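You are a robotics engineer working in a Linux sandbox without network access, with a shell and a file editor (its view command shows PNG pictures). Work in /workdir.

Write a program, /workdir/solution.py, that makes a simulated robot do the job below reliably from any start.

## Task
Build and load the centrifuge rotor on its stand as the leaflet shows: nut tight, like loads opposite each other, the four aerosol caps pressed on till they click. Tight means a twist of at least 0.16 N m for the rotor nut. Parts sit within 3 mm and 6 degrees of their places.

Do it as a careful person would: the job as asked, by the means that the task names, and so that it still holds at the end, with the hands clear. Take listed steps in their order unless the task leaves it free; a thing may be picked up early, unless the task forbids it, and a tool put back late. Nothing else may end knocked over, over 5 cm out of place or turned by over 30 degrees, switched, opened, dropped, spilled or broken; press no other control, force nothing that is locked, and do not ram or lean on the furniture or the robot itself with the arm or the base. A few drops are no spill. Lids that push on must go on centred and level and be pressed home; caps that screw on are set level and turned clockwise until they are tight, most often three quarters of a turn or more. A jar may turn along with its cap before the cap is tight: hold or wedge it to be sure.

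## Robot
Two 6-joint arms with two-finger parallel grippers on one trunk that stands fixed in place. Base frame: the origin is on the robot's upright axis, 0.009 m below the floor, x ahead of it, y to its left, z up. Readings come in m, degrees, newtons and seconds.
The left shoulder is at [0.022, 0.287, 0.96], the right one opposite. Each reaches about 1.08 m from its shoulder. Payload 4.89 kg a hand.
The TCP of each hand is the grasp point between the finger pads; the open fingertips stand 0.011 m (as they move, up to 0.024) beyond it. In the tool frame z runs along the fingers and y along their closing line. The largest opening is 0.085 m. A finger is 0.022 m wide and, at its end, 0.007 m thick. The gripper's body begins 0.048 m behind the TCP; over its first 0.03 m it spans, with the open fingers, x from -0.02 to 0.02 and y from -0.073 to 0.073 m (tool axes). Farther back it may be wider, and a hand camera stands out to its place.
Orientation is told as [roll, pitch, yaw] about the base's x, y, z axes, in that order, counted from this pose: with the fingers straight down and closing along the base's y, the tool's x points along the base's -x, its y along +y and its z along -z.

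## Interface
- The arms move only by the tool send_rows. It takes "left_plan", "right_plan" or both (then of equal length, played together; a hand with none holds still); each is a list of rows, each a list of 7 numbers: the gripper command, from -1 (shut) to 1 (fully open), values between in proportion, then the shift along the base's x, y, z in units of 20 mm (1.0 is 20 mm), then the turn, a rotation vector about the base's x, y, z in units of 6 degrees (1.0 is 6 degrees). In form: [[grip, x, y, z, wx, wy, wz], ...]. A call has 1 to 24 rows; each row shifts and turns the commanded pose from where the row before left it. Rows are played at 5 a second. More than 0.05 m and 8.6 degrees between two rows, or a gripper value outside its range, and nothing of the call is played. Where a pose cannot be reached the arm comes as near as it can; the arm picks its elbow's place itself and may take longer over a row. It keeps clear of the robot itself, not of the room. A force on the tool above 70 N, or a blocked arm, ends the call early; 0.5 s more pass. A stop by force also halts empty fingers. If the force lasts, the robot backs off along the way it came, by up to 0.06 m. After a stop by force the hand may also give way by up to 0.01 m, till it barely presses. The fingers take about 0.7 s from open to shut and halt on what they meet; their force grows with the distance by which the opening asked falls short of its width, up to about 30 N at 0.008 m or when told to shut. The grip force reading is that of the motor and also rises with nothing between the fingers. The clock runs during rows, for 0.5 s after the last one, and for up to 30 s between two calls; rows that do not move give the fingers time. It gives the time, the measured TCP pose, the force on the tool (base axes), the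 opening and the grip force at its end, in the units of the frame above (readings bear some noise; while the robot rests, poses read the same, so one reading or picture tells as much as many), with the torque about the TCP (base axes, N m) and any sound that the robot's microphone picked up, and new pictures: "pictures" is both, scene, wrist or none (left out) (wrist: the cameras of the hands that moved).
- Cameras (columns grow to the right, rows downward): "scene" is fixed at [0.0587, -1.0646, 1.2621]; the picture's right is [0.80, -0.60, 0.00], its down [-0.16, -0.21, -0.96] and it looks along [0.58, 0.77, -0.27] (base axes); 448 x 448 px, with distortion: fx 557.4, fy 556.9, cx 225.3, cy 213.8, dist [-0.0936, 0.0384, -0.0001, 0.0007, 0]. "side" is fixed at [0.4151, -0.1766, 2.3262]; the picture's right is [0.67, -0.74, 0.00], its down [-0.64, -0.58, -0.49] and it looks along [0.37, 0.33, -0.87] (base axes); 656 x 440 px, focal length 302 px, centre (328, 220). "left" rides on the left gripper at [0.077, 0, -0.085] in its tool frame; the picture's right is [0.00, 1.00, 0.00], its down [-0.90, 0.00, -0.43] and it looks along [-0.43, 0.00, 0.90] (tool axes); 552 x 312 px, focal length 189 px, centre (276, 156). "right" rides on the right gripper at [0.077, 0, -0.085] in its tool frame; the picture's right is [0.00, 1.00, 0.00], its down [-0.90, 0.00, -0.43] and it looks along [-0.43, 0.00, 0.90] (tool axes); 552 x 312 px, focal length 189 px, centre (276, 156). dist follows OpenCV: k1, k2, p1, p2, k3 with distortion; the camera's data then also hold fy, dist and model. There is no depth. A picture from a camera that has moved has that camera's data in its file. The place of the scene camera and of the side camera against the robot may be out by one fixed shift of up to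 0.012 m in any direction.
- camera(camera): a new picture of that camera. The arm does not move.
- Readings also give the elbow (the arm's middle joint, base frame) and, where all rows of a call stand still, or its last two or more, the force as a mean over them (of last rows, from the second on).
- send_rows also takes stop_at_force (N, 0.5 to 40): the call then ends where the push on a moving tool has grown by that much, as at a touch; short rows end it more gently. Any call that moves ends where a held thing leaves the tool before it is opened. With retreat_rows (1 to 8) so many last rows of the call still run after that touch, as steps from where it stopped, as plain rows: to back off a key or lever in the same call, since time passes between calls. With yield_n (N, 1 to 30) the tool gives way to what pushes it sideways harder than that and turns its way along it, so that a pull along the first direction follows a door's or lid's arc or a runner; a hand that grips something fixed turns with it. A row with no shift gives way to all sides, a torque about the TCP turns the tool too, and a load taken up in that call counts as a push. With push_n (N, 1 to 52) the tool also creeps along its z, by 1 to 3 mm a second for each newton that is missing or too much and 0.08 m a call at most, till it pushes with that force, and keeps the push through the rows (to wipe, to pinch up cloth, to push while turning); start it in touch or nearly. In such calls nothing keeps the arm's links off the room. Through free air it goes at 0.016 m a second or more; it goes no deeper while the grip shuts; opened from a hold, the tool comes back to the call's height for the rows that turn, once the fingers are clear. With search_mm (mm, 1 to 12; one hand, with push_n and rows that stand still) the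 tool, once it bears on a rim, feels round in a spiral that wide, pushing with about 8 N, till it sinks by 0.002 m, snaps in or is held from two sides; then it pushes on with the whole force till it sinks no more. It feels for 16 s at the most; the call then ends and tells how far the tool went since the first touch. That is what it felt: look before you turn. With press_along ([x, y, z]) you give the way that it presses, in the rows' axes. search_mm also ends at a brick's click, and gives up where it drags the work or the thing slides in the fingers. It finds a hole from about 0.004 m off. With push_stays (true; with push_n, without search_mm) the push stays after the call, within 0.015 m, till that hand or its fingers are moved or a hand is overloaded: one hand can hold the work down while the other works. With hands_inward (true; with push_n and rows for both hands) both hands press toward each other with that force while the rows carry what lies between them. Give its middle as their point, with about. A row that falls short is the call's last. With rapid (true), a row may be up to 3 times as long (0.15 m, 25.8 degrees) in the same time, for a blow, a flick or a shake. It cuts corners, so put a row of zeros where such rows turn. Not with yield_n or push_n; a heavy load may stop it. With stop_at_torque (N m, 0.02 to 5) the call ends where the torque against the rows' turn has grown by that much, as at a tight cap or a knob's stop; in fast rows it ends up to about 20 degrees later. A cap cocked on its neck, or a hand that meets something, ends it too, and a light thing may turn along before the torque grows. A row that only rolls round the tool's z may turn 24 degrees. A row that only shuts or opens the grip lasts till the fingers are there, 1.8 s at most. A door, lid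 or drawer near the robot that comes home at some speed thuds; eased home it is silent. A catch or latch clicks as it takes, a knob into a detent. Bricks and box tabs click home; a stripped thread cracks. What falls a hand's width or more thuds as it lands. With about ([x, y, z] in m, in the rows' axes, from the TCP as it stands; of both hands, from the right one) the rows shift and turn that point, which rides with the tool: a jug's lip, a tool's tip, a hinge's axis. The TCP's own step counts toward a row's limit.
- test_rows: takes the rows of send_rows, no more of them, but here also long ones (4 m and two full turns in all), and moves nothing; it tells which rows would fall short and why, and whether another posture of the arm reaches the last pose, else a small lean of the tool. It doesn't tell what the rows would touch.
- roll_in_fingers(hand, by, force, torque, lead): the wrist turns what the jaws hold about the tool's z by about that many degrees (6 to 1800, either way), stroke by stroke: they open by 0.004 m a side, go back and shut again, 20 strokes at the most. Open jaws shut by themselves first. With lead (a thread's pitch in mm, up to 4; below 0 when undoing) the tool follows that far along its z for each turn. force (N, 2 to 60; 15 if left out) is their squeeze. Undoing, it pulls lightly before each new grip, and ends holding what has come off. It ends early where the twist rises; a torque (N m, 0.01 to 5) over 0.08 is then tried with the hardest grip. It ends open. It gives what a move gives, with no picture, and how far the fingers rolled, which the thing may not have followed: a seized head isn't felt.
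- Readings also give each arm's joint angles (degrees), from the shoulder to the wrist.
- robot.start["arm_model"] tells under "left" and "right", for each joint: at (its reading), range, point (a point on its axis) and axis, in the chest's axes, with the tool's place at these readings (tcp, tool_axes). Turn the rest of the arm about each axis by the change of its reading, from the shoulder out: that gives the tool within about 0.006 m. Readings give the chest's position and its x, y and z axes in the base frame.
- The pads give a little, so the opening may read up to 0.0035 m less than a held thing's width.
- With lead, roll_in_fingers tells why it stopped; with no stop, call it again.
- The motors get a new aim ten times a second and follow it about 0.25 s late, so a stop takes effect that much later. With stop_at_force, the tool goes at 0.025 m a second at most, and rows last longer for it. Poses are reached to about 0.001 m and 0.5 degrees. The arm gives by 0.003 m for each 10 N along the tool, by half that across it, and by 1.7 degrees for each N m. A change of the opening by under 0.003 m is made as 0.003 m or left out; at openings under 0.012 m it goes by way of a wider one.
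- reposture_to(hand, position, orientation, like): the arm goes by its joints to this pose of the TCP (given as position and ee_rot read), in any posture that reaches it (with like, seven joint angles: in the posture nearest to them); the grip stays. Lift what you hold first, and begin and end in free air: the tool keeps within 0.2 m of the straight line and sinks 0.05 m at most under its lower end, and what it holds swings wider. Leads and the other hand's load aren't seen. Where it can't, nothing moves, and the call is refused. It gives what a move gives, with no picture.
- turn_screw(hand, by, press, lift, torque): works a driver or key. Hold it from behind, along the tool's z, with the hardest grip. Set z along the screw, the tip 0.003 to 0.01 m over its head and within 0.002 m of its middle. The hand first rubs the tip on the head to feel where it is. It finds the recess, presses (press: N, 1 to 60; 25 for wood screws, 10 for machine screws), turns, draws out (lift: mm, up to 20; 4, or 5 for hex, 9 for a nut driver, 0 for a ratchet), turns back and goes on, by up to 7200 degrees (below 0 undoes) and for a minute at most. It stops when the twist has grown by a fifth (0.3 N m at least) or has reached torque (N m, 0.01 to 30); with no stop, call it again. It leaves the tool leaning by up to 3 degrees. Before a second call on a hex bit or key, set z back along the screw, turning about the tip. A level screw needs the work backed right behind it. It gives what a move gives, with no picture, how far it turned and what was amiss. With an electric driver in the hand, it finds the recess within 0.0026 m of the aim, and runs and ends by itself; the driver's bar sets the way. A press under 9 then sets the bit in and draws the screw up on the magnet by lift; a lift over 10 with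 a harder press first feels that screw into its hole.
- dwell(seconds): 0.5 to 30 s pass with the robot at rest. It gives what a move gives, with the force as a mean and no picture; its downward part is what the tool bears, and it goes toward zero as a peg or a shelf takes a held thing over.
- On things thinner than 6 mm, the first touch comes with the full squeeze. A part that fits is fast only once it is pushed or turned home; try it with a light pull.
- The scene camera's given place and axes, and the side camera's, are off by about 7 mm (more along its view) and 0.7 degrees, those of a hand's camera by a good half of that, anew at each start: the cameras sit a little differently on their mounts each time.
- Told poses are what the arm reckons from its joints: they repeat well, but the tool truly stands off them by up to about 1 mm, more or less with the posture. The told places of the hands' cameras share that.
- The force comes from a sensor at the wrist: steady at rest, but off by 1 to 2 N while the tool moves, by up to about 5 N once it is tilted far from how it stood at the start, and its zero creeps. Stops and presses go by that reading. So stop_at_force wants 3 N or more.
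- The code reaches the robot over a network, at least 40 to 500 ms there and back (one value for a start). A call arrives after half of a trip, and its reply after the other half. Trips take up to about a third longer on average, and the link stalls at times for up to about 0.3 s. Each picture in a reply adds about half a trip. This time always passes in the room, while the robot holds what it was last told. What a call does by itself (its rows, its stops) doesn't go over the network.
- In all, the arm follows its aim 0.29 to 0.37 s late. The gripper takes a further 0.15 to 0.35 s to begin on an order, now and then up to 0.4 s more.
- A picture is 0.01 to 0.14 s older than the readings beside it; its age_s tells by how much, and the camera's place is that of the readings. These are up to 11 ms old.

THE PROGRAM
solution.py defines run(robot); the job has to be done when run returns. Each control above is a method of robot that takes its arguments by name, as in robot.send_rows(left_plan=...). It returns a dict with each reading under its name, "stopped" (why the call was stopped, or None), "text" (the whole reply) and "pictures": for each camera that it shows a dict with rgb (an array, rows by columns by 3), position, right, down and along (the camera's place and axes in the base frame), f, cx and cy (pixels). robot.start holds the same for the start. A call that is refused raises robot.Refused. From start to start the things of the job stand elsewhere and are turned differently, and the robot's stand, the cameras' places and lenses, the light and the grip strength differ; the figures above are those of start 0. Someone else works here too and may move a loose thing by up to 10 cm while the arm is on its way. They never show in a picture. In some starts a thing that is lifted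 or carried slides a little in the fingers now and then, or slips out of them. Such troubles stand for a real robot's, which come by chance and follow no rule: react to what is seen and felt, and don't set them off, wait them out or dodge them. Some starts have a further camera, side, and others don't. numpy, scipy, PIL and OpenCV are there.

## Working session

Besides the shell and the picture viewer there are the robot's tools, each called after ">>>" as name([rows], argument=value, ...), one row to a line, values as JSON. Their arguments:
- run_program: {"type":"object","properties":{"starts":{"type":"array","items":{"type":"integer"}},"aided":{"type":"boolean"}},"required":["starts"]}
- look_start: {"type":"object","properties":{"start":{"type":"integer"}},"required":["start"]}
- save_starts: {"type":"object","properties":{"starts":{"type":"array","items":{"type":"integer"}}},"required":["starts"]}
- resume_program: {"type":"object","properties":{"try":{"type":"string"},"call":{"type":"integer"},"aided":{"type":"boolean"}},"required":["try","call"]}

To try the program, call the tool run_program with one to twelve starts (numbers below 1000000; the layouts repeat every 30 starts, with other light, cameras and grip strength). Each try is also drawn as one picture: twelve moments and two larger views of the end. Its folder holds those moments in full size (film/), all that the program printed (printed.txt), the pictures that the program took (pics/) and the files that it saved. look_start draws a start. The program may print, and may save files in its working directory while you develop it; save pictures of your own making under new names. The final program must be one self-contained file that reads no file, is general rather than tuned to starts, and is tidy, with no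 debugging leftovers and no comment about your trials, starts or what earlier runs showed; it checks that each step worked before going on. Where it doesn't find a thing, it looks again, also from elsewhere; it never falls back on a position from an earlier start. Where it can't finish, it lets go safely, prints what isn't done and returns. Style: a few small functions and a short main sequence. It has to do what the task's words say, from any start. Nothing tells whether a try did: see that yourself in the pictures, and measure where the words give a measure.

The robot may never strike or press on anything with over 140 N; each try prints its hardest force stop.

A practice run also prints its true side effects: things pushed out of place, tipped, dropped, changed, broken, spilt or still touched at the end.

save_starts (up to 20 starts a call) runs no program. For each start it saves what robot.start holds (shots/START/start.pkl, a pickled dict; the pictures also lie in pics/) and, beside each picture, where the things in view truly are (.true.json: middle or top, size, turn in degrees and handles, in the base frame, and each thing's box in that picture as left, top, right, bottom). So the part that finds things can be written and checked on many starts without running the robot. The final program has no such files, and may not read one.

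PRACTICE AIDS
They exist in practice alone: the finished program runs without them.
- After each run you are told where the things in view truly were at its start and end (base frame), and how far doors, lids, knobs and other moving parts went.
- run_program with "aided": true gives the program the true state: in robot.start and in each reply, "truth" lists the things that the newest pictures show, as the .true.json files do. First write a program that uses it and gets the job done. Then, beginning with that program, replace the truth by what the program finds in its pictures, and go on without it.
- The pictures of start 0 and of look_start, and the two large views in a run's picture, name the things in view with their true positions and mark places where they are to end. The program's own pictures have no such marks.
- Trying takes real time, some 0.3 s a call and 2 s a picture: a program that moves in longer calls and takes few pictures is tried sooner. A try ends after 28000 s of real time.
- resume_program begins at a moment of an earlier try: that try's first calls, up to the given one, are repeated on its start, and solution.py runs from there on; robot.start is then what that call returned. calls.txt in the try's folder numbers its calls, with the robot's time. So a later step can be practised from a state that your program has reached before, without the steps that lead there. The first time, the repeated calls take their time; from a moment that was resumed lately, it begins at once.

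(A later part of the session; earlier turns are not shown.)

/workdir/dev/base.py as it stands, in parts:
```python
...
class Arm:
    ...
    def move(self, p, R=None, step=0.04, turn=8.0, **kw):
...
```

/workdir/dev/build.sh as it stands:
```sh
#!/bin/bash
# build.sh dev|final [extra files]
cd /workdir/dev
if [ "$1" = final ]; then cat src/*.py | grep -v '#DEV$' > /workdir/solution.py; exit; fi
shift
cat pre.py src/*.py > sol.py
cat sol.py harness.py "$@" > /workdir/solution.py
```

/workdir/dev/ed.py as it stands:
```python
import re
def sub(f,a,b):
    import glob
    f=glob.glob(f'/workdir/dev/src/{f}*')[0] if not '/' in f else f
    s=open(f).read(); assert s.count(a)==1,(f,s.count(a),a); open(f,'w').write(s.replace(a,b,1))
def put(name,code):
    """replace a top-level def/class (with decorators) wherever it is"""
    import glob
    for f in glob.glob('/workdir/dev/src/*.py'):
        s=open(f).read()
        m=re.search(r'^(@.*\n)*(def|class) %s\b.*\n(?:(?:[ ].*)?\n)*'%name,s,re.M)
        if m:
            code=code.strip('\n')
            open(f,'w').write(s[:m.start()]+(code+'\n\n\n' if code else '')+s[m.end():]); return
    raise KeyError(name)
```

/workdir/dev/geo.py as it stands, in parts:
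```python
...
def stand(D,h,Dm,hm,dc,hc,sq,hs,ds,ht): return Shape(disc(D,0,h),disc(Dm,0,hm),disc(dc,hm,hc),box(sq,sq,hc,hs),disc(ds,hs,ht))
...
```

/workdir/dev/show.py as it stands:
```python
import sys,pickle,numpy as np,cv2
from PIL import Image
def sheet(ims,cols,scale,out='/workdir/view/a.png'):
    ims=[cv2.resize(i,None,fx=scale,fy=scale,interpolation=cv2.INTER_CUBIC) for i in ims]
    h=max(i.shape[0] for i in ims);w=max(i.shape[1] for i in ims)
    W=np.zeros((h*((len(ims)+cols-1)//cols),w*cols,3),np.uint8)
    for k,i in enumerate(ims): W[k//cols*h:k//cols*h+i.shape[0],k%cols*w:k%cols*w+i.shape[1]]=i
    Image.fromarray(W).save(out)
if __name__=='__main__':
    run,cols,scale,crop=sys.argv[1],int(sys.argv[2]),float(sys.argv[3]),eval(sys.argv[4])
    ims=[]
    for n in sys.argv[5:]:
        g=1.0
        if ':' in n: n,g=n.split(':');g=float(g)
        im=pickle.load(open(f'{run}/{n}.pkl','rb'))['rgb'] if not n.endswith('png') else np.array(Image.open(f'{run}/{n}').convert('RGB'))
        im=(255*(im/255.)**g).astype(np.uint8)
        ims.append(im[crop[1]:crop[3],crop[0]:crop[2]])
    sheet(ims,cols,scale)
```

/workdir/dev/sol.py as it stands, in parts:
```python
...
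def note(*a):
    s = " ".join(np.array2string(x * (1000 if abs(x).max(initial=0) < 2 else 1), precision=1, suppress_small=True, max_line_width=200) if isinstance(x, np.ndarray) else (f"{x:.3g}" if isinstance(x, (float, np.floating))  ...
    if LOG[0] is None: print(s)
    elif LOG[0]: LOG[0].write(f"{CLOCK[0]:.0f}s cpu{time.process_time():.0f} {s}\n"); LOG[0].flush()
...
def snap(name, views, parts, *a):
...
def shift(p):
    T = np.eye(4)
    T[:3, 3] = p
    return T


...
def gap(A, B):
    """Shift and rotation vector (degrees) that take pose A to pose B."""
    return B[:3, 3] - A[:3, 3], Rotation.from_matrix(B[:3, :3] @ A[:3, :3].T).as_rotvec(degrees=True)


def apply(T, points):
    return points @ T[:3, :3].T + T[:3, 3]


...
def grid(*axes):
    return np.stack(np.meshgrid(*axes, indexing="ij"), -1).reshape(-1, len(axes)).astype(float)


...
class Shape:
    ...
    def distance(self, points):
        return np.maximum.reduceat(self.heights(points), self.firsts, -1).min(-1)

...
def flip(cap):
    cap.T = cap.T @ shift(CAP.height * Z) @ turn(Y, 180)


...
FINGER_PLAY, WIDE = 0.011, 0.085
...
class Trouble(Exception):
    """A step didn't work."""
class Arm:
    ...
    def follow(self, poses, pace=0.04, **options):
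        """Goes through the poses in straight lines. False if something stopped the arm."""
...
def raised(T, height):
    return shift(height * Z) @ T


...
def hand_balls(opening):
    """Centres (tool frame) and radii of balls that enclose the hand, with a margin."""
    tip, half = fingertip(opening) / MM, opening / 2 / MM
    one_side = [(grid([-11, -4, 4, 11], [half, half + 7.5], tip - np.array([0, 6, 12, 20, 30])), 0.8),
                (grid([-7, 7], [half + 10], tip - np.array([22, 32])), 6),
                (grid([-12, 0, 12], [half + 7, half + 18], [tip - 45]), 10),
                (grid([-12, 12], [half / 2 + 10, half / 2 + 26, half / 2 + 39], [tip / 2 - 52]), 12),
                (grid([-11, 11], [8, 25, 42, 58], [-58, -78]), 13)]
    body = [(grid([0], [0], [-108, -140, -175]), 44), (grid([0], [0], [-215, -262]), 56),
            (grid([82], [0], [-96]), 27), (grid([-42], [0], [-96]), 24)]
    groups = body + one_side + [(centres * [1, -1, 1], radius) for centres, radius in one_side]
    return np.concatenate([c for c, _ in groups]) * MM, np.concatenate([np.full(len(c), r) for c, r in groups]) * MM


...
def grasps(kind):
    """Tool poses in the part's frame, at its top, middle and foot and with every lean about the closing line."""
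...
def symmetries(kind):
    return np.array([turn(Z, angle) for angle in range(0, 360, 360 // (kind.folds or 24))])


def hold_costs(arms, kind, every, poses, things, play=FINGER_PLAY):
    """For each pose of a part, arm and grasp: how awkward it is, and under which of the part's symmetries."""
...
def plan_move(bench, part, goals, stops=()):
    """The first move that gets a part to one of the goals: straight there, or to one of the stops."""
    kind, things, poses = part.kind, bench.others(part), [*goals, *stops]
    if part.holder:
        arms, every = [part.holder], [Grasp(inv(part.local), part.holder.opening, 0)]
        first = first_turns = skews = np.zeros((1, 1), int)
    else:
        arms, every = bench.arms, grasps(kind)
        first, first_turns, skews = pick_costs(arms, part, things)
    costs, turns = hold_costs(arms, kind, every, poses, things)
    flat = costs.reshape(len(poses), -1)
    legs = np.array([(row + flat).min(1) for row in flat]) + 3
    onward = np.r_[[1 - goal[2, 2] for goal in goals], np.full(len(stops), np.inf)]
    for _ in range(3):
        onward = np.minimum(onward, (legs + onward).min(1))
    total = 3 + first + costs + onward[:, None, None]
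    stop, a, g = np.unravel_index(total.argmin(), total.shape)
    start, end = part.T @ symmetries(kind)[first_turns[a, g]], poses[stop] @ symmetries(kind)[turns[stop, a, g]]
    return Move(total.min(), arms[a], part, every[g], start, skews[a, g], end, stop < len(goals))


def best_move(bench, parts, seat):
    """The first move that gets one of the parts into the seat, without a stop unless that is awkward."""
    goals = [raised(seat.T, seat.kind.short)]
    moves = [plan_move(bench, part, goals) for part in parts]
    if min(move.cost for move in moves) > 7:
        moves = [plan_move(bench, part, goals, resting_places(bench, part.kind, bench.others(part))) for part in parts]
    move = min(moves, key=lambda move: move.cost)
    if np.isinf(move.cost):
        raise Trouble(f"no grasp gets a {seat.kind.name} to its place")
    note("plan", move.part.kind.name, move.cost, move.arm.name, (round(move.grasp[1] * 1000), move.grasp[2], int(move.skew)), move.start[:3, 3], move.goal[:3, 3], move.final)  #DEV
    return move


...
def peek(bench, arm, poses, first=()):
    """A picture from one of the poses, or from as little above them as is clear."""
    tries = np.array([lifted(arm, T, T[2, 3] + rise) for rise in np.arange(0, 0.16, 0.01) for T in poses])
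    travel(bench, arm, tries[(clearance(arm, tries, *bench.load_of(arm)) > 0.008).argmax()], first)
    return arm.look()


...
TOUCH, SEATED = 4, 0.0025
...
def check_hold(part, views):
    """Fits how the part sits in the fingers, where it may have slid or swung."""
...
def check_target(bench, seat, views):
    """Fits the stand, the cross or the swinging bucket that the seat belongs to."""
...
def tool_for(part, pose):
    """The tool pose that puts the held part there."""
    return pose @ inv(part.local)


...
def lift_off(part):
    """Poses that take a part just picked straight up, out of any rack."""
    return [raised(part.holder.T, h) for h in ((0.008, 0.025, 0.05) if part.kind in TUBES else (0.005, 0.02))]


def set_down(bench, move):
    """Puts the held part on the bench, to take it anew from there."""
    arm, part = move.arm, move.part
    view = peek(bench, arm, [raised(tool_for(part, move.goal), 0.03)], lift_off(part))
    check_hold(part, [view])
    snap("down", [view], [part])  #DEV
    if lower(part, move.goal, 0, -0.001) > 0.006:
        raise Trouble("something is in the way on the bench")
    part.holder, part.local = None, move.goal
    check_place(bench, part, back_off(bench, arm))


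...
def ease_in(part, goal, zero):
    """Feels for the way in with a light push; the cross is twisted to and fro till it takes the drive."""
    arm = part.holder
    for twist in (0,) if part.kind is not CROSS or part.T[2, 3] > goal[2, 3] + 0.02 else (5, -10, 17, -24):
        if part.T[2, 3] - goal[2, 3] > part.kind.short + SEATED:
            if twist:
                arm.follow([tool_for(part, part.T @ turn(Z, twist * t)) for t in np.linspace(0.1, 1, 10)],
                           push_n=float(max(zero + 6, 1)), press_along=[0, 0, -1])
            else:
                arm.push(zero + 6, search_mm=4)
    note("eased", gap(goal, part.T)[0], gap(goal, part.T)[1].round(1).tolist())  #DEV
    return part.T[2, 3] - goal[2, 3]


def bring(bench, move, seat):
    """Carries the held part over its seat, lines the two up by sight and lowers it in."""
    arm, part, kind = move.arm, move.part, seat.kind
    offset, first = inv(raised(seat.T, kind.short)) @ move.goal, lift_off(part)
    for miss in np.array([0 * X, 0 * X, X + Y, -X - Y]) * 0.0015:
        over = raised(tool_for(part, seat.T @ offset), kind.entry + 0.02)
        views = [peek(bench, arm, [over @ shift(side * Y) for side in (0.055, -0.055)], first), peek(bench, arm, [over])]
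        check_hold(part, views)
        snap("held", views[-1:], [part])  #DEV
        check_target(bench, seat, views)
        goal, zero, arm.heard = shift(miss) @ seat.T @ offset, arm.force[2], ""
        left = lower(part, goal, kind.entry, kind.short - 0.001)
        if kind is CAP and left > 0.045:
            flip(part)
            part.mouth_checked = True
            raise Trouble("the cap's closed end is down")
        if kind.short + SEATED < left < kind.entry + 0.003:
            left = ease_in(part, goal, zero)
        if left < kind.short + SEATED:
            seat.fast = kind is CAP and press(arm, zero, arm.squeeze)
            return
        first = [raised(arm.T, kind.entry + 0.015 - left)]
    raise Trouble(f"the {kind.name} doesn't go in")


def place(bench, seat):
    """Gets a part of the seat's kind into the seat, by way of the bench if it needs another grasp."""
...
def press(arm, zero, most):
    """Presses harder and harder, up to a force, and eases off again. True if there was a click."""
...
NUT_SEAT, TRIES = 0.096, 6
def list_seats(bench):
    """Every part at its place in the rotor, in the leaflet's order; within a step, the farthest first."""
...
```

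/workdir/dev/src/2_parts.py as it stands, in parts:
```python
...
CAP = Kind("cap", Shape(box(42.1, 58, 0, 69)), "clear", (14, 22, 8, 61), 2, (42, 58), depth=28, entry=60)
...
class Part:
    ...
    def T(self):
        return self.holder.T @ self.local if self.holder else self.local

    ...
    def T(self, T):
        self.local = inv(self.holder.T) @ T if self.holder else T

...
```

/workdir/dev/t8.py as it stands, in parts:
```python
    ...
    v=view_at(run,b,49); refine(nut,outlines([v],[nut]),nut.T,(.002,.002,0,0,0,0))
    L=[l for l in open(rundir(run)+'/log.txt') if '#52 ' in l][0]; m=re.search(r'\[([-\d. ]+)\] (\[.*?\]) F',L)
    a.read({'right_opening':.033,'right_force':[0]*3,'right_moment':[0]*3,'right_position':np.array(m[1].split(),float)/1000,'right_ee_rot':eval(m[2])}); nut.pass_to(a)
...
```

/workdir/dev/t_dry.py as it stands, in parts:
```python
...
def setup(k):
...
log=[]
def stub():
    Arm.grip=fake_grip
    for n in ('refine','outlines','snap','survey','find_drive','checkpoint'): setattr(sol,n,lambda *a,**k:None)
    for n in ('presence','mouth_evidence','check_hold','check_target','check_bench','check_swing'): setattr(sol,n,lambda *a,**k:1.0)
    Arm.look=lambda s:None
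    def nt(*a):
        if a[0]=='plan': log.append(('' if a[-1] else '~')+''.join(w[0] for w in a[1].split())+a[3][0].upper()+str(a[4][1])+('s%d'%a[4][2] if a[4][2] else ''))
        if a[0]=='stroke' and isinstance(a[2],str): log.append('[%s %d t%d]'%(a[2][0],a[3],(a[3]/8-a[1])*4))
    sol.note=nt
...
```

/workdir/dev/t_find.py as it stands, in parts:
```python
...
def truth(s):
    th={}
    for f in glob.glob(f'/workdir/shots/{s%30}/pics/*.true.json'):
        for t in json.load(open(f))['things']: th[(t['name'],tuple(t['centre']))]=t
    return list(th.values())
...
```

```bash
cd /workdir/dev && cat > t11.py <<'E'
from t_dry import *
stub()
k=6;b=setup(k); seats=list_seats(b)
print(b.stand.T[:3,3], np.degrees(np.arctan2(b.stand.T[1,0],b.stand.T[0,0])))
print(sorted([(k2,[t['centre'][:2] for t in truth(k2) if t['name']=='rotor stand'][0]) for k2 in range(30)],key=lambda a:-a[1][0])[:8])
for i,seat in enumerate(seats):
    things=[b.stand]+seats[:i]; kind=seat.kind
    if i>1: seats[1].local[2,3]=NUT_SEAT
    c,t=hold_costs(b.arms,kind,grasps(kind),[raised(seat.T,kind.short)],things)
    c0,t0=hold_costs(b.arms,kind,grasps(kind),[raised(seat.T,kind.short)],[])
    f=lambda c:' '.join('%s%d/%d'%('LR'[a],grasps(kind)[g].width*1000,grasps(kind)[g].tilt) for a,g in zip(*np.nonzero(np.isfinite(c[0]))))
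    if np.isfinite(c).sum()<4:
        print(kind.name,(seat.T[:3,3]*1000).round(),f(c),'|',f(c0))
        for a,g in zip(*np.nonzero(np.isfinite(c0[0]))):
            G=grasps(kind)[g]; tool=raised(seat.T,kind.short)@symmetries(kind)[t0[0,a,g]]@G.T
            cs,rs=hand_balls(G.width+FINGER_PLAY); P=apply(tool,cs)
            D=np.array([t.shape.distance(apply(inv(t.T),P))-rs for t in things]); j,m=np.unravel_index(D.argmin(),D.shape)
            if G.tilt>0: print('   ','LR'[a],round(G.width*1000),G.tilt,'hits',things[j].kind.name,(cs[m]*1000).round(),round(D.min()*1000,1))
E
python t11.py
```

```text
[0.956 0.03  0.   ] 92.0
[(6, [0.956, 0.03]), (9, [0.924, 0.131]), (4, [0.911, -0.073]), (14, [0.906, -0.041]), (21, [0.901, 0.096]), (8, [0.897, -0.088]), (19, [0.893, 0.125]), (1, [0.889, -0.026])]
bucket [1028.   33.   14.]  | L58/-60 L58/-60 L58/-50 L58/-40 L58/40 L58/50 L58/60 L58/60
    L 58 40 hits nut [ 11.   8. -58.] -2.6
    L 58 50 hits nut [ 11.   8. -58.] -5.4
    L 58 60 hits nut [ 11.   8. -58.] -16.4
    L 58 60 hits nut [   0.    0. -108.] -20.4
red adapter [1028.   33.   18.] L44/-60 L44/-50 | L44/-60 L44/-60 L44/-50 L44/-40 L44/40 L44/50 L44/60 L44/60
    L 45 40 hits bucket [ 82.   0. -96.] -14.7
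    L 45 50 hits bucket [ 82.   0. -96.] -2.8
    L 45 60 hits bucket [ 82.   0. -96.] -26.7
    L 45 60 hits bucket [ 82.   0. -96.] -38.2
cap [1028.   33.   81.] L58/-50 | L58/-60 L58/-60 L58/-50 L58/50 L58/60 L58/60 R58/-60 R58/60
    L 58 50 hits red tube [ 82.   0. -96.] -25.1
    L 58 60 hits red tube [ 82.   0. -96.] -23.8
    L 58 60 hits red adapter [ 82.   0. -96.] -29.2
    R 58 60 hits red adapter [ 82.   0. -96.] -29.2
```

```bash
cd /workdir/dev && python - <<'E'
from ed import *
sub('6_','(grid([-11, 11], [8, 25, 42, 58], [-58, -78]), 13)]','(grid([-15, 15], np.arange(6, 70, 12), [-53]), 7),\n                (grid([-11, 11], [8, 25, 42, 58], [-66, -80]), 12)]')
E
./build.sh dev; python t11.py | tail -n +3 | grep -v hits; python t_dry.py "[6,36,66]"
cat > s.py <<'E'
import sys,glob,re
# s.py run [pattern]
pat=re.compile(sys.argv[2] if len(sys.argv)>2 else 'TROUBLE|Error|END|heard: thud|SLID|calibrated|doubt')
for d in sorted(glob.glob(f'/workdir/runs/{sys.argv[1].replace("_","_start")}'+('' if '_' in sys.argv[1] else '_*')),key=lambda d:int(d.split('start')[-1])):
    print('==',d.split('/')[-1]); ck=''
    for l in open(d+'/log.txt'):
        if 'checkpoint' in l: ck=l.split('call')[1].strip()
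        if pat.search(l): print('  ',f'<{ck}>',re.sub(r'cpu\d+ ','',re.sub(r' +',' ',l.strip()))[:int(sys.argv[3]) if len(sys.argv)>3 else 170])
E
```

```text
bucket [1028.   33.   14.]  | L58/-60 L58/-60 L58/-50 L58/-40 L58/40 L58/50 L58/60 L58/60
red adapter [1028.   33.   18.] L44/-60 L44/-50 | L44/-60 L44/-60 L44/-50 L44/-40 L44/40 L44/50 L44/60 L44/60
cap [1028.   33.   81.] L58/-50 | L58/-60 L58/-60 L58/-50 L58/50 L58/60 L58/60 R58/-60 R58/60
6 cpu2 t271 n117 cR30 nL20 [l 104 t30] !!no grasp gets a bucket to its place@
36 cpu3 t270 n117 cR30 nL20 [l 104 t30] !!no grasp gets a bucket to its place@
66 cpu3 t270 n117 cR30 nL20 [l 104 t30] !!no grasp gets a bucket to its place@
```

```bash
cd /workdir/dev && sed -i 's/if G.tilt>0: print/if 1: print/' t11.py && python t11.py | sed -n 3,12p; grep -n "42\], \[0\]" src/6_plan.py
```

```text
bucket [1028.   33.   14.]  | L58/-60 L58/-60 L58/-50 L58/-40 L58/40 L58/50 L58/60 L58/60
    L 58 -60 hits nut [   0.    0. -108.] -12.9
    L 58 -60 hits nut [   0.    0. -108.] -20.4
    L 58 -50 hits nut [-42.   0. -96.] -5.9
    L 58 -40 hits nut [-42.   0. -96.] -4.4
    L 58 40 hits nut [ 15.   6. -53.] -3.0
    L 58 50 hits nut [ 15.   6. -53.] -5.7
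    L 58 60 hits nut [   0.    0. -108.] -12.9
    L 58 60 hits nut [   0.    0. -108.] -20.4
red adapter [1028.   33.   18.] L44/-60 L44/-50 | L44/-60 L44/-60 L44/-50 L44/-40 L44/40 L44/50 L44/60 L44/60
23:            (grid([82], [0], [-96]), 27), (grid([-42], [0], [-96]), 24)]
```

```bash
cd /workdir/dev && ls ../runs/010_start1/film | head -30; python - <<'E'
import cv2,glob,numpy as np
from show import sheet
f=sorted(glob.glob('/workdir/runs/010_start1/film/*'))
ims=[cv2.imread(x)[...,::-1] for x in f]
print([i.shape for i in ims])
sheet([ims[7][60:360,0:130],ims[8][60:360,0:130],ims[8][60:260,150:300],ims[10][60:260,150:300]],4,2.4)
E
```

```text
00_0s.png
01_37s.png
02_66s.png
03_103s.png
04_154s.png
05_197s.png
06_284s.png
07_357s.png
08_497s.png
09_684s.png
10_759s.png
11_853s.png
[(400, 640, 3), (400, 640, 3), (400, 640, 3), (400, 640, 3), (400, 640, 3), (400, 640, 3), (400, 640, 3), (400, 640, 3), (400, 640, 3), (400, 640, 3), (400, 640, 3), (400, 640, 3)]
```

View /workdir/view/a.png

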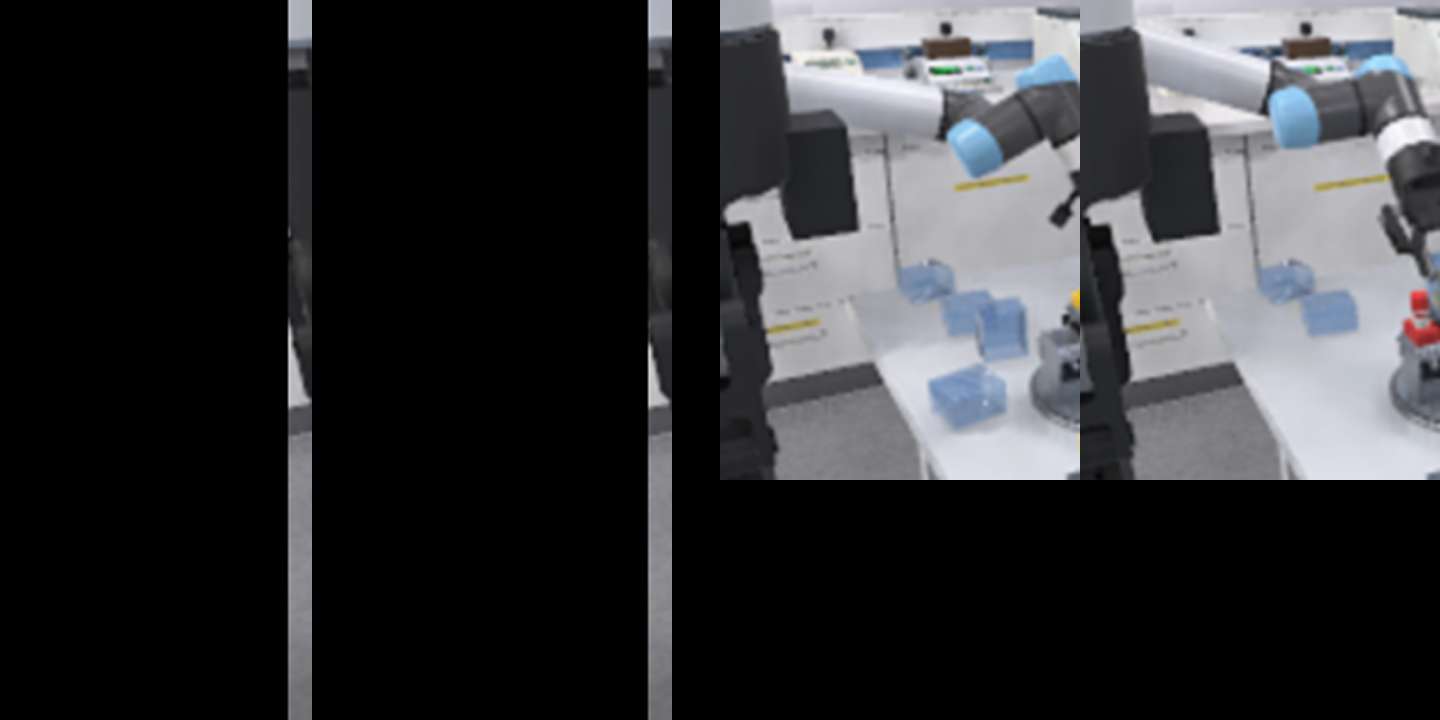

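```bash
cd /workdir/dev && python - <<'E'
from ed import *
sub('6_','[[1 - goal[2, 2] for goal in goals], np.full','[[400 * (goal[2, 3] - goals[0][2, 3]) for goal in goals], np.full')
sub('6_','goals = [raised(seat.T, seat.kind.short)]','goals = [raised(seat.T, seat.kind.short + more) for more in ((0, 0.007) if seat.kind.short else (0,))]')
sub('6_','gets a part to one of the goals: straight there, or to one of the stops."""','gets a part to one of the goals, a low one if it can: straight there, or to a stop."""')
sub('8_','if part.T[2, 3] - goal[2, 3] > part.kind.short + SEATED:','if part.T[2, 3] - goal[2, 3] > SEATED:')
put('bring','''
def bring(bench, move, seat):
    """Carries the held part over its seat, lines the two up by sight and lowers it in."""
    arm, part, kind = move.arm, move.part, seat.kind
    offset, first = inv(seat.T) @ move.goal, lift_off(part)
    entry = kind.entry - offset[2, 3]
    for miss in np.array([0 * X, 0 * X, X + Y, -X - Y]) * 0.0015:
        over = raised(tool_for(part, seat.T @ offset), entry + 0.02)
        views = [peek(bench, arm, [over @ shift(side * Y) for side in (0.055, -0.055)], first), peek(bench, arm, [over])]
        check_hold(part, views)
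        snap("held", views[-1:], [part])  #DEV
        check_target(bench, seat, views)
        goal, zero, arm.heard = shift(miss) @ seat.T @ offset, arm.force[2], ""
        left = lower(part, goal, entry)
        if kind is CAP and left > 0.045:
            flip(part)
            part.mouth_checked = True
            raise Trouble("the cap's closed end is down")
        if SEATED < left < entry + 0.003:
            left = ease_in(part, goal, zero)
        if left < SEATED:
            seat.fast = kind is CAP and press(arm, zero, arm.squeeze)
            return
        first = [raised(arm.T, entry + 0.015 - left)]
    raise Trouble(f"the {kind.name} doesn't go in")
''')
put('lower','''
def lower(part, goal, entry=0):
    """Lowers a held part, slowest where it enters and where it ends. Gives the height left to its goal."""
    tool, now = tool_for(part, goal), part.T[2, 3] - goal[2, 3]
    heights = np.r_[now, np.arange(entry + 0.004, max(entry - 0.007, 0.011), -0.002), np.linspace(0.011, -0.001, 8)]
    part.holder.follow([raised(tool, h) for h in heights if h <= now], stop_at_force=TOUCH)
    note("lowered", gap(goal, part.T)[0], gap(goal, part.T)[1].round(1).tolist())  #DEV
    return part.T[2, 3] - goal[2, 3]
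''')
sub('8_','lower(part, move.goal, 0, -0.001)','lower(part, move.goal)')
E
./build.sh dev; python t_dry.py "[6,36]"; ls ABORT
```

```text
6 cpu7 t752 n312 cR30 nL20 [l 104 t30] bL40 bL40 bL20 bL40 yaR20 yaL20 raL-50 raL10 rtL40 ytR30 ytR20 ytL20 ytL20 rtR20 cL-50 cL40 cL20 cR50
36 cpu8 t759 n313 cR30 nL20 [l 104 t30] bL-40 bL40 bL20 bL40 yaR20 yaL20 raL-50 raL10 rtL40 ytR30 ytR20 ytL20 ytL20 rtR20 cL-50 cR30 cL20 cL10ls: cannot access 'ABORT': No such file or directory
```

>>> run_program(starts=[30,31,32,33,34,36,38,39])

```text
start 30: the program ran to its end; ended at 1007 s after 411 calls; force stops 0; side effects: none; picture: runs/011_start30/film.png
truly, at the start (base frame, m): rotor stand middle [0.849, -0.04, 0.803], turned -86.0 degrees; rotor cross middle [0.89, -0.305, 0.771], turned -100.0 degrees; rotor bucket middle [0.933, 0.159, 0.785], turned -90.0 degrees; yellow tube adapter middle [0.996, -0.015, 0.789], turned 29.0 degrees; short yellow sample tube middle [0.727, -0.243, 0.794], turned -86.0 degrees; short yellow sample tube middle [0.73, -0.281, 0.794], turned -86.0 degrees; rotor bucket middle [0.849, 0.155, 0.785], turned -155.0 degrees; red tube adapter middle [0.66, 0.098, 0.789], turned 141.0 degrees; long red sample tube middle [0.732, -0.319, 0.806], turned -86.0 degrees; rotor bucket middle [0.624, 0.342, 0.785], turned -109.0 degrees; yellow tube adapter middle [0.972, 0.318, 0.789], turned 17.0 degrees; short yellow sample tube middle [0.735, -0.357, 0.794], turned -86.0 degrees; short yellow sample tube middle [0.737, -0.395, 0.794], turned -86.0 degrees; rotor bucket middle [0.895, 0.316, 0.785], turned -173.0 degrees; red tube adapter middle [0.775, 0.131, 0.789], turned -140.0 degrees; long red sample tube middle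 [0.739, -0.433, 0.806], turned -86.0 degrees
truly, at the end (base frame, m): rotor stand middle [0.849, -0.04, 0.803], turned -86.0 degrees; rotor cross middle [0.849, -0.04, 0.82], turned -87.0 degrees; rotor bucket middle [0.778, -0.043, 0.798], turned -177.0 degrees; yellow tube adapter middle [0.853, -0.112, 0.808], turned 94.0 degrees; short yellow sample tube middle [0.832, 0.033, 0.839], turned -26.0 degrees; short yellow sample tube middle [0.864, -0.112, 0.839], turned -69.0 degrees; rotor bucket middle [0.853, -0.111, 0.798], turned -86.0 degrees; red tube adapter middle [0.777, -0.043, 0.808], turned -177.0 degrees; long red sample tube middle [0.921, -0.037, 0.834], turned -69.0 degrees; rotor bucket middle [0.921, -0.037, 0.798], turned -177.0 degrees; yellow tube adapter middle [0.844, 0.032, 0.808], turned -87.0 degrees; short yellow sample tube middle [0.855, 0.034, 0.839], turned -8.0 degrees; short yellow sample tube middle [0.841, -0.113, 0.839], turned -8.0 degrees; rotor bucket middle [0.845, 0.031, 0.798], turned 93.0 degrees; red tube adapter middle [0.921, -0.037, 0.808], turned -177.0 degrees; long red sample tube middle [0.776, -0.043, 0.834], turned -51.0 degrees
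Gave up: the cap lies the other way round. Not done: cap, cap, cap

start 31: the program ran to its end; ended at 1745 s after 920 calls; force stops 0; side effects: none; picture: runs/011_start31/film.png
truly, at the start (base frame, m): rotor stand middle [0.889, -0.026, 0.8], turned -89.0 degrees; rotor cross middle [0.912, -0.339, 0.769], turned -161.0 degrees; rotor bucket middle [0.923, 0.153, 0.783], turned -105.0 degrees; yellow tube adapter middle [0.694, 0.111, 0.787], turned 54.0 degrees; short yellow sample tube middle [0.758, -0.224, 0.792], turned -89.0 degrees; short yellow sample tube middle [0.759, -0.262, 0.792], turned -89.0 degrees; rotor bucket middle [0.975, 0.26, 0.783], turned -153.0 degrees; red tube adapter middle [0.736, -0.1, 0.787], turned 30.0 degrees; long red sample tube middle [0.76, -0.3, 0.804], turned -89.0 degrees; rotor bucket middle [0.675, 0.316, 0.783], turned 169.0 degrees; yellow tube adapter middle [0.898, 0.231, 0.787], turned -103.0 degrees; short yellow sample tube middle [0.76, -0.338, 0.792], turned -89.0 degrees; short yellow sample tube middle [0.761, -0.376, 0.792], turned -89.0 degrees; rotor bucket middle [0.853, 0.349, 0.783], turned -145.0 degrees; red tube adapter middle [1.03, 0.171, 0.787], turned -128.0 degrees; long red sample tube middle [0.762, -0.414, 0.804], turned -89.0 degrees
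truly, at the end (base frame, m): rotor stand middle [0.889, -0.027, 0.8], turned -89.0 degrees; rotor cross middle [0.889, -0.027, 0.818], turned -180.0 degrees; rotor bucket middle [0.89, -0.098, 0.796], turned -90.0 degrees; yellow tube adapter middle [0.889, 0.045, 0.806], turned 90.0 degrees; short yellow sample tube middle [0.9, 0.045, 0.837], turned -45.0 degrees; short yellow sample tube middle [0.878, 0.044, 0.837], turned -85.0 degrees; rotor bucket middle [0.817, -0.028, 0.796], turned -180.0 degrees; red tube adapter middle [0.96, -0.027, 0.806], turned 0.0 degrees; long red sample tube middle [0.959, -0.027, 0.832], turned -76.0 degrees; rotor bucket middle [0.961, -0.027, 0.796], turned -180.0 degrees; yellow tube adapter middle [0.89, -0.098, 0.806], turned -90.0 degrees; short yellow sample tube middle [0.901, -0.098, 0.837], turned -15.0 degrees; short yellow sample tube middle [0.878, -0.097, 0.837], turned -15.0 degrees; rotor bucket middle [0.888, 0.045, 0.796], turned -90.0 degrees; red tube adapter middle [0.816, -0.028, 0.806], turned -180.0 degrees; long red sample tube middle [0.816, -0.028, 0.832], turned -59.0 degrees
Done.

start 32: the program ran to its end; ended at 933 s after 430 calls; force stops 0; side effects: sr cap3 is still touched; picture: runs/011_start32/film.png
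truly, at the start (base frame, m): rotor stand middle [0.879, 0.032, 0.796], turned -87.0 degrees; rotor cross middle [0.915, -0.226, 0.764], turned -125.0 degrees; rotor bucket middle [0.843, 0.279, 0.778], turned -25.0 degrees; yellow tube adapter middle [0.659, 0.318, 0.783], turned -132.0 degrees; short yellow sample tube middle [0.733, -0.154, 0.787], turned -88.0 degrees; short yellow sample tube middle [0.735, -0.192, 0.787], turned -88.0 degrees; rotor bucket middle [0.746, 0.215, 0.778], turned 128.0 degrees; red tube adapter middle [0.831, 0.191, 0.783], turned 34.0 degrees; long red sample tube middle [0.736, -0.23, 0.8], turned -88.0 degrees; rotor bucket middle [0.656, 0.431, 0.778], turned 68.0 degrees; yellow tube adapter middle [0.983, 0.364, 0.783], turned 77.0 degrees; short yellow sample tube middle [0.737, -0.268, 0.787], turned -88.0 degrees; short yellow sample tube middle [0.738, -0.306, 0.787], turned -88.0 degrees; rotor bucket middle [0.946, 0.438, 0.778], turned -105.0 degrees; red tube adapter middle [0.842, 0.424, 0.783], turned -89.0 degrees; long red sample tube middle [0.739, -0.344, 0.8], turned -88.0 degrees
truly, at the end (base frame, m): rotor stand middle [0.879, 0.032, 0.796], turned -87.0 degrees; rotor cross middle [0.879, 0.032, 0.814], turned -86.0 degrees; rotor bucket middle [0.873, 0.103, 0.792], turned -86.0 degrees; yellow tube adapter middle [0.883, -0.04, 0.801], turned -86.0 degrees; short yellow sample tube middle [0.871, -0.041, 0.833], turned -99.0 degrees; short yellow sample tube middle [0.894, -0.039, 0.833], turned -128.0 degrees; rotor bucket middle [0.952, 0.038, 0.792], turned -176.0 degrees; red tube adapter middle [0.951, 0.038, 0.801], turned 4.0 degrees; long red sample tube middle [0.949, 0.038, 0.827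], turned -68.0 degrees; rotor bucket middle [0.883, -0.04, 0.792], turned 94.0 degrees; yellow tube adapter middle [0.873, 0.103, 0.801], turned 94.0 degrees; short yellow sample tube middle [0.884, 0.105, 0.833], turned -39.0 degrees; short yellow sample tube middle [0.861, 0.103, 0.833], turned -25.0 degrees; rotor bucket middle [0.807, 0.026, 0.792], turned -176.0 degrees; red tube adapter middle [0.807, 0.027, 0.801], turned -176.0 degrees; long red sample tube middle [0.808, 0.027, 0.827], turned -58.0 degrees
Gave up: something is in the way on the bench. Not done: cap, cap, cap, cap
e(bench, held)
    ~~~~~~~~~^^^^^^^^^^^^^
  File "solution.py", line 1320, in put_aside
    set_down(bench, move)
    ~~~~~~~~^^^^^^^^^^^^^
  File "solution.py", line 1306, in set_down
    raise Trouble("something is in the way on the bench")
<run_path>.Trouble: something is in the way on the bench

start 33: the program ran to its end; ended at 630 s after 277 calls; force stops 0; side effects: none; picture: runs/011_start33/film.png
truly, at the start (base frame, m): rotor stand middle [0.883, 0.209, 0.798], turned -84.0 degrees; rotor cross middle [0.943, -0.044, 0.766], turned 112.0 degrees; rotor bucket middle [0.683, 0.273, 0.78], turned 55.0 degrees; yellow tube adapter middle [1.051, 0.136, 0.785], turned 179.0 degrees; short yellow sample tube middle [0.77, 0.0, 0.789], turned -84.0 degrees; short yellow sample tube middle [0.774, -0.038, 0.789], turned -84.0 degrees; rotor bucket middle [0.839, 0.547, 0.78], turned -10.0 degrees; red tube adapter middle [0.753, 0.511, 0.785], turned 72.0 degrees; long red sample tube middle [0.778, -0.075, 0.802], turned -84.0 degrees; rotor bucket middle [0.659, 0.563, 0.78], turned 20.0 degrees; yellow tube adapter middle [0.885, 0.384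, 0.785], turned -21.0 degrees; short yellow sample tube middle [0.782, -0.113, 0.789], turned -84.0 degrees; short yellow sample tube middle [0.786, -0.151, 0.789], turned -84.0 degrees; rotor bucket middle [1.105, 0.569, 0.78], turned -37.0 degrees; red tube adapter middle [0.78, 0.383, 0.785], turned -30.0 degrees; long red sample tube middle [0.79, -0.189, 0.802], turned -84.0 degrees
truly, at the end (base frame, m): rotor stand middle [0.883, 0.208, 0.798], turned -84.0 degrees; rotor cross middle [0.883, 0.208, 0.816], turned 99.0 degrees; rotor bucket middle [0.894, 0.137, 0.794], turned 99.0 degrees; yellow tube adapter middle [1.051, 0.137, 0.785], turned -180.0 degrees; short yellow sample tube middle [0.77, 0.0, 0.789], turned -84.0 degrees; short yellow sample tube middle [0.774, -0.038, 0.789], turned -84.0 degrees; rotor bucket middle [0.872, 0.28, 0.794], turned -81.0 degrees; red tube adapter middle [0.753, 0.511, 0.785], turned 72.0 degrees; long red sample tube middle [0.778, -0.075, 0.802], turned -84.0 degrees; rotor bucket middle [0.954, 0.219, 0.794], turned 9.0 degrees; yellow tube adapter middle [0.895, 0.138, 0.803], turned -81.0 degrees; short yellow sample tube middle [0.782, -0.113, 0.789], turned -84.0 degrees; short yellow sample tube middle [0.786, -0.151, 0.789], turned -84.0 degrees; rotor bucket middle [0.811, 0.197, 0.794], turned 9.0 degrees; red tube adapter middle [0.78, 0.383, 0.785], turned -30.0 degrees; long red sample tube middle [0.79, -0.189, 0.802], turned -84.0 degrees
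Gave up: the fingers didn't close on the part. Not done: yellow adapter, red adapter, red adapter, red tube, yellow tube, yellow tube, yellow tube, yellow tube, red tube, cap, cap, cap, cap

start 34: the program ran to its end; ended at 1502 s after 698 calls; force stops 0; side effects: none; picture: runs/011_start34/film.png
truly, at the start (base frame, m): rotor stand middle [0.911, -0.073, 0.796], turned -1.0 degrees; rotor cross middle [0.887, -0.359, 0.764], turned -99.0 degrees; rotor bucket middle [0.856, 0.154, 0.778], turned -50.0 degrees; yellow tube adapter middle [0.752, 0.33, 0.782], turned -20.0 degrees; short yellow sample tube middle [0.738, -0.236, 0.787], turned -87.0 degrees; short yellow sample tube middle [0.741, -0.274, 0.787], turned -87.0 degrees; rotor bucket middle [0.971, 0.228, 0.778], turned -37.0 degrees; red tube adapter middle [0.752, -0.093, 0.782], turned 170.0 degrees; long red sample tube middle [0.743, -0.312, 0.799], turned -87.0 degrees; rotor bucket middle [1.068, 0.197, 0.778], turned -67.0 degrees; yellow tube adapter middle [0.677, 0.04, 0.782], turned 32.0 degrees; short yellow sample tube middle [0.745, -0.35, 0.787], turned -87.0 degrees; short yellow sample tube middle [0.748, -0.387, 0.787], turned -87.0 degrees; rotor bucket middle [0.85, 0.316, 0.778], turned 78.0 degrees; red tube adapter middle [0.777, 0.091, 0.782], turned -25.0 degrees; long red sample tube middle [0.75, -0.425, 0.799], turned -87.0 degrees
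truly, at the end (base frame, m): rotor stand middle [0.911, -0.073, 0.796], turned -1.0 degrees; rotor cross middle [0.91, -0.073, 0.813], turned -90.0 degrees; rotor bucket middle [0.909, -0.001, 0.791], turned -90.0 degrees; yellow tube adapter middle [0.91, -0.146, 0.801], turned -90.0 degrees; short yellow sample tube middle [0.897, 0.0, 0.832], turned -26.0 degrees; short yellow sample tube middle [0.921, -0.146, 0.832], turned 4.0 degrees; rotor bucket middle [0.91, -0.145, 0.791], turned -90.0 degrees; red tube adapter middle [0.982, -0.071, 0.801], turned -180.0 degrees; long red sample tube middle [0.839, -0.073, 0.827], turned -74.0 degrees; rotor bucket middle [0.839, -0.073, 0.791], turned -179.0 degrees; yellow tube adapter middle [0.909, 0.0, 0.801], turned 90.0 degrees; short yellow sample tube middle [0.898, -0.147, 0.832], turned -162.0 degrees; short yellow sample tube middle [0.92, 0.0, 0.832], turned 2.0 degrees; rotor bucket middle [0.982, -0.072, 0.791], turned 0.0 degrees; red tube adapter middle [0.839, -0.073, 0.801], turned 1.0 degrees; long red sample tube middle [0.984, -0.072, 0.827], turned -35.0 degrees
Done.

start 36: the program ran to its end; ended at 1207 s after 528 calls; force stops 0; side effects: none; picture: runs/011_start36/film.png
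truly, at the start (base frame, m): rotor stand middle [0.956, 0.03, 0.793], turned 92.0 degrees; rotor cross middle [0.963, -0.239, 0.762], turned 94.0 degrees; rotor bucket middle [1.008, 0.201, 0.776], turned -98.0 degrees; yellow tube adapter middle [0.742, -0.026, 0.78], turned -31.0 degrees; short yellow sample tube middle [0.783, -0.143, 0.785], turned -83.0 degrees; short yellow sample tube middle [0.788, -0.181, 0.785], turned -83.0 degrees; rotor bucket middle [1.099, 0.43, 0.776], turned 11.0 degrees; red tube adapter middle [0.693, 0.327, 0.78], turned -114.0 degrees; long red sample tube middle [0.792, -0.219, 0.797], turned -83.0 degrees; rotor bucket middle [0.94, 0.304, 0.776], turned -33.0 degrees; yellow tube adapter middle [0.82, 0.459, 0.78], turned 74.0 degrees; short yellow sample tube middle [0.797, -0.256, 0.785], turned -83.0 degrees; short yellow sample tube middle [0.801, -0.294, 0.785], turned -83.0 degrees; rotor bucket middle [0.939, 0.423, 0.776], turned -110.0 degrees; red tube adapter middle [0.754, 0.136, 0.78], turned -178.0 degrees; long red sample tube middle [0.806, -0.332, 0.797], turned -83.0 degrees
truly, at the end (base frame, m): rotor stand middle [0.956, 0.03, 0.793], turned 92.0 degrees; rotor cross middle [0.956, 0.03, 0.811], turned 90.0 degrees; rotor bucket middle [0.956, -0.044, 0.79], turned -90.0 degrees; yellow tube adapter middle [0.955, -0.043, 0.799], turned -90.0 degrees; short yellow sample tube middle [0.967, 0.101, 0.83], turned -40.0 degrees; short yellow sample tube middle [0.944, 0.1, 0.83], turned -54.0 degrees; rotor bucket middle [0.884, 0.03, 0.789], turned 0.0 degrees; red tube adapter middle [1.029, 0.03, 0.799], turned 0.0 degrees; long red sample tube middle [1.026, 0.031, 0.825], turned -57.0 degrees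; rotor bucket middle [1.03, 0.03, 0.79], turned 0.0 degrees; yellow tube adapter middle [0.956, 0.101, 0.799], turned 91.0 degrees; short yellow sample tube middle [0.967, -0.039, 0.831], turned -51.0 degrees; short yellow sample tube middle [0.944, -0.039, 0.831], turned -22.0 degrees; rotor bucket middle [0.957, 0.102, 0.789], turned -89.0 degrees; red tube adapter middle [0.884, 0.03, 0.799], turned 180.0 degrees; long red sample tube middle [0.884, 0.03, 0.825], turned -55.0 degrees
Gave up: the cap lies the other way round. Not done: cap

start 38: the program ran to its end; ended at 1440 s after 599 calls; force stops 0; side effects: none; picture: runs/011_start38/film.png
truly, at the start (base frame, m): rotor stand middle [0.897, -0.088, 0.79], turned -98.0 degrees; rotor cross middle [0.861, -0.321, 0.758], turned -174.0 degrees; rotor bucket middle [0.994, 0.067, 0.772], turned -92.0 degrees; yellow tube adapter middle [0.895, 0.069, 0.777], turned 19.0 degrees; short yellow sample tube middle [0.695, -0.233, 0.781], turned -94.0 degrees; short yellow sample tube middle [0.692, -0.271, 0.781], turned -94.0 degrees; rotor bucket middle [0.847, 0.16, 0.772], turned 129.0 degrees; red tube adapter middle [0.737, 0.043, 0.777], turned 54.0 degrees; long red sample tube middle [0.689, -0.309, 0.794], turned -94.0 degrees; rotor bucket middle [0.658, 0.109, 0.772], turned -3.0 degrees; yellow tube adapter middle [0.862, 0.295, 0.777], turned -78.0 degrees; short yellow sample tube middle [0.687, -0.347, 0.781], turned -94.0 degrees; short yellow sample tube middle [0.684, -0.385, 0.781], turned -94.0 degrees; rotor bucket middle [0.946, 0.317, 0.772], turned -59.0 degrees; red tube adapter middle [1.017, 0.17, 0.777], turned 53.0 degrees; long red sample tube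 middle [0.681, -0.423, 0.794], turned -94.0 degrees
truly, at the end (base frame, m): rotor stand middle [0.897, -0.088, 0.79], turned -98.0 degrees; rotor cross middle [0.897, -0.088, 0.808], turned 171.0 degrees; rotor bucket middle [0.825, -0.077, 0.786], turned 171.0 degrees; yellow tube adapter middle [0.885, -0.159, 0.796], turned 81.0 degrees; short yellow sample tube middle [0.895, -0.015, 0.827], turned -116.0 degrees; short yellow sample tube middle [0.917, -0.02, 0.827], turned -132.0 degrees; rotor bucket middle [0.884, -0.158, 0.786], turned 81.0 degrees; red tube adapter middle [0.968, -0.101, 0.796], turned -9.0 degrees; long red sample tube middle [0.966, -0.101, 0.822], turned -85.0 degrees; rotor bucket middle [0.969, -0.101, 0.786], turned -9.0 degrees; yellow tube adapter middle [0.907, -0.018, 0.796], turned -99.0 degrees; short yellow sample tube middle [0.895, -0.162, 0.827], turned -25.0 degrees; short yellow sample tube middle [0.873, -0.159, 0.827], turned -27.0 degrees; rotor bucket middle [0.907, -0.017, 0.786], turned -99.0 degrees; red tube adapter middle [0.825, -0.077, 0.796], turned -10.0 degrees; long red sample tube middle [0.68, -0.422, 0.794], turned -96.0 degrees
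Gave up: something is in the way on the bench. Not done: red tube, cap, cap, cap, cap

start 39: the program ran to its end; ended at 2344 s after 1401 calls; force stops 0; side effects: none; picture: runs/011_start39/film.png
truly, at the start (base frame, m): rotor stand middle [0.924, 0.131, 0.793], turned 163.0 degrees; rotor cross middle [0.979, -0.167, 0.761], turned 93.0 degrees; rotor bucket middle [0.963, 0.308, 0.775], turned -88.0 degrees; yellow tube adapter middle [0.912, 0.374, 0.78], turned -103.0 degrees; short yellow sample tube middle [0.764, -0.054, 0.784], turned -88.0 degrees; short yellow sample tube middle [0.765, -0.092, 0.784], turned -88.0 degrees; rotor bucket middle [1.042, 0.344, 0.775], turned 2.0 degrees; red tube adapter middle [0.815, 0.308, 0.78], turned 46.0 degrees; long red sample tube middle [0.767, -0.13, 0.797], turned -88.0 degrees; rotor bucket middle [0.941, 0.451, 0.775], turned -94.0 degrees; yellow tube adapter middle [0.792, 0.439, 0.78], turned -104.0 degrees; short yellow sample tube middle [0.768, -0.168, 0.784], turned -88.0 degrees; short yellow sample tube middle [0.769, -0.206, 0.784], turned -88.0 degrees; rotor bucket middle [1.049, 0.484, 0.775], turned -150.0 degrees; red tube adapter middle [0.853, 0.507, 0.78], turned 50.0 degrees; long red sample tube middle [0.77, -0.244, 0.797], turned -88.0 degrees
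truly, at the end (base frame, m): rotor stand middle [0.924, 0.13, 0.793], turned 163.0 degrees; rotor cross middle [0.924, 0.13, 0.811], turned 71.0 degrees; rotor bucket middle [0.948, 0.199, 0.789], turned -109.0 degrees; yellow tube adapter middle [0.901, 0.062, 0.798], turned -110.0 degrees; short yellow sample tube middle [0.957, 0.193, 0.83], turned -33.0 degrees; short yellow sample tube middle [0.911, 0.057, 0.83], turned -78.0 degrees; rotor bucket middle [0.901, 0.063, 0.789], turned 70.0 degrees; red tube adapter middle [0.857, 0.155, 0.798], turned -19.0 degrees; long red sample tube middle [0.99, 0.107, 0.824], turned -70.0 degrees; rotor bucket middle [0.992, 0.107, 0.789], turned 161.0 degrees; yellow tube adapter middle [0.947, 0.198, 0.798], turned -109.0 degrees; short yellow sample tube middle [0.935, 0.201, 0.83], turned -48.0 degrees; short yellow sample tube middle [0.889, 0.065, 0.83], turned -46.0 degrees; rotor bucket middle [0.856, 0.155, 0.789], turned 161.0 degrees; red tube adapter middle [0.991, 0.107, 0.798], turned -19.0 degrees; long red sample tube middle [0.858, 0.154, 0.824], turned -55.0 degrees
Gave up: a bucket doesn't stay level. Not done:
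```

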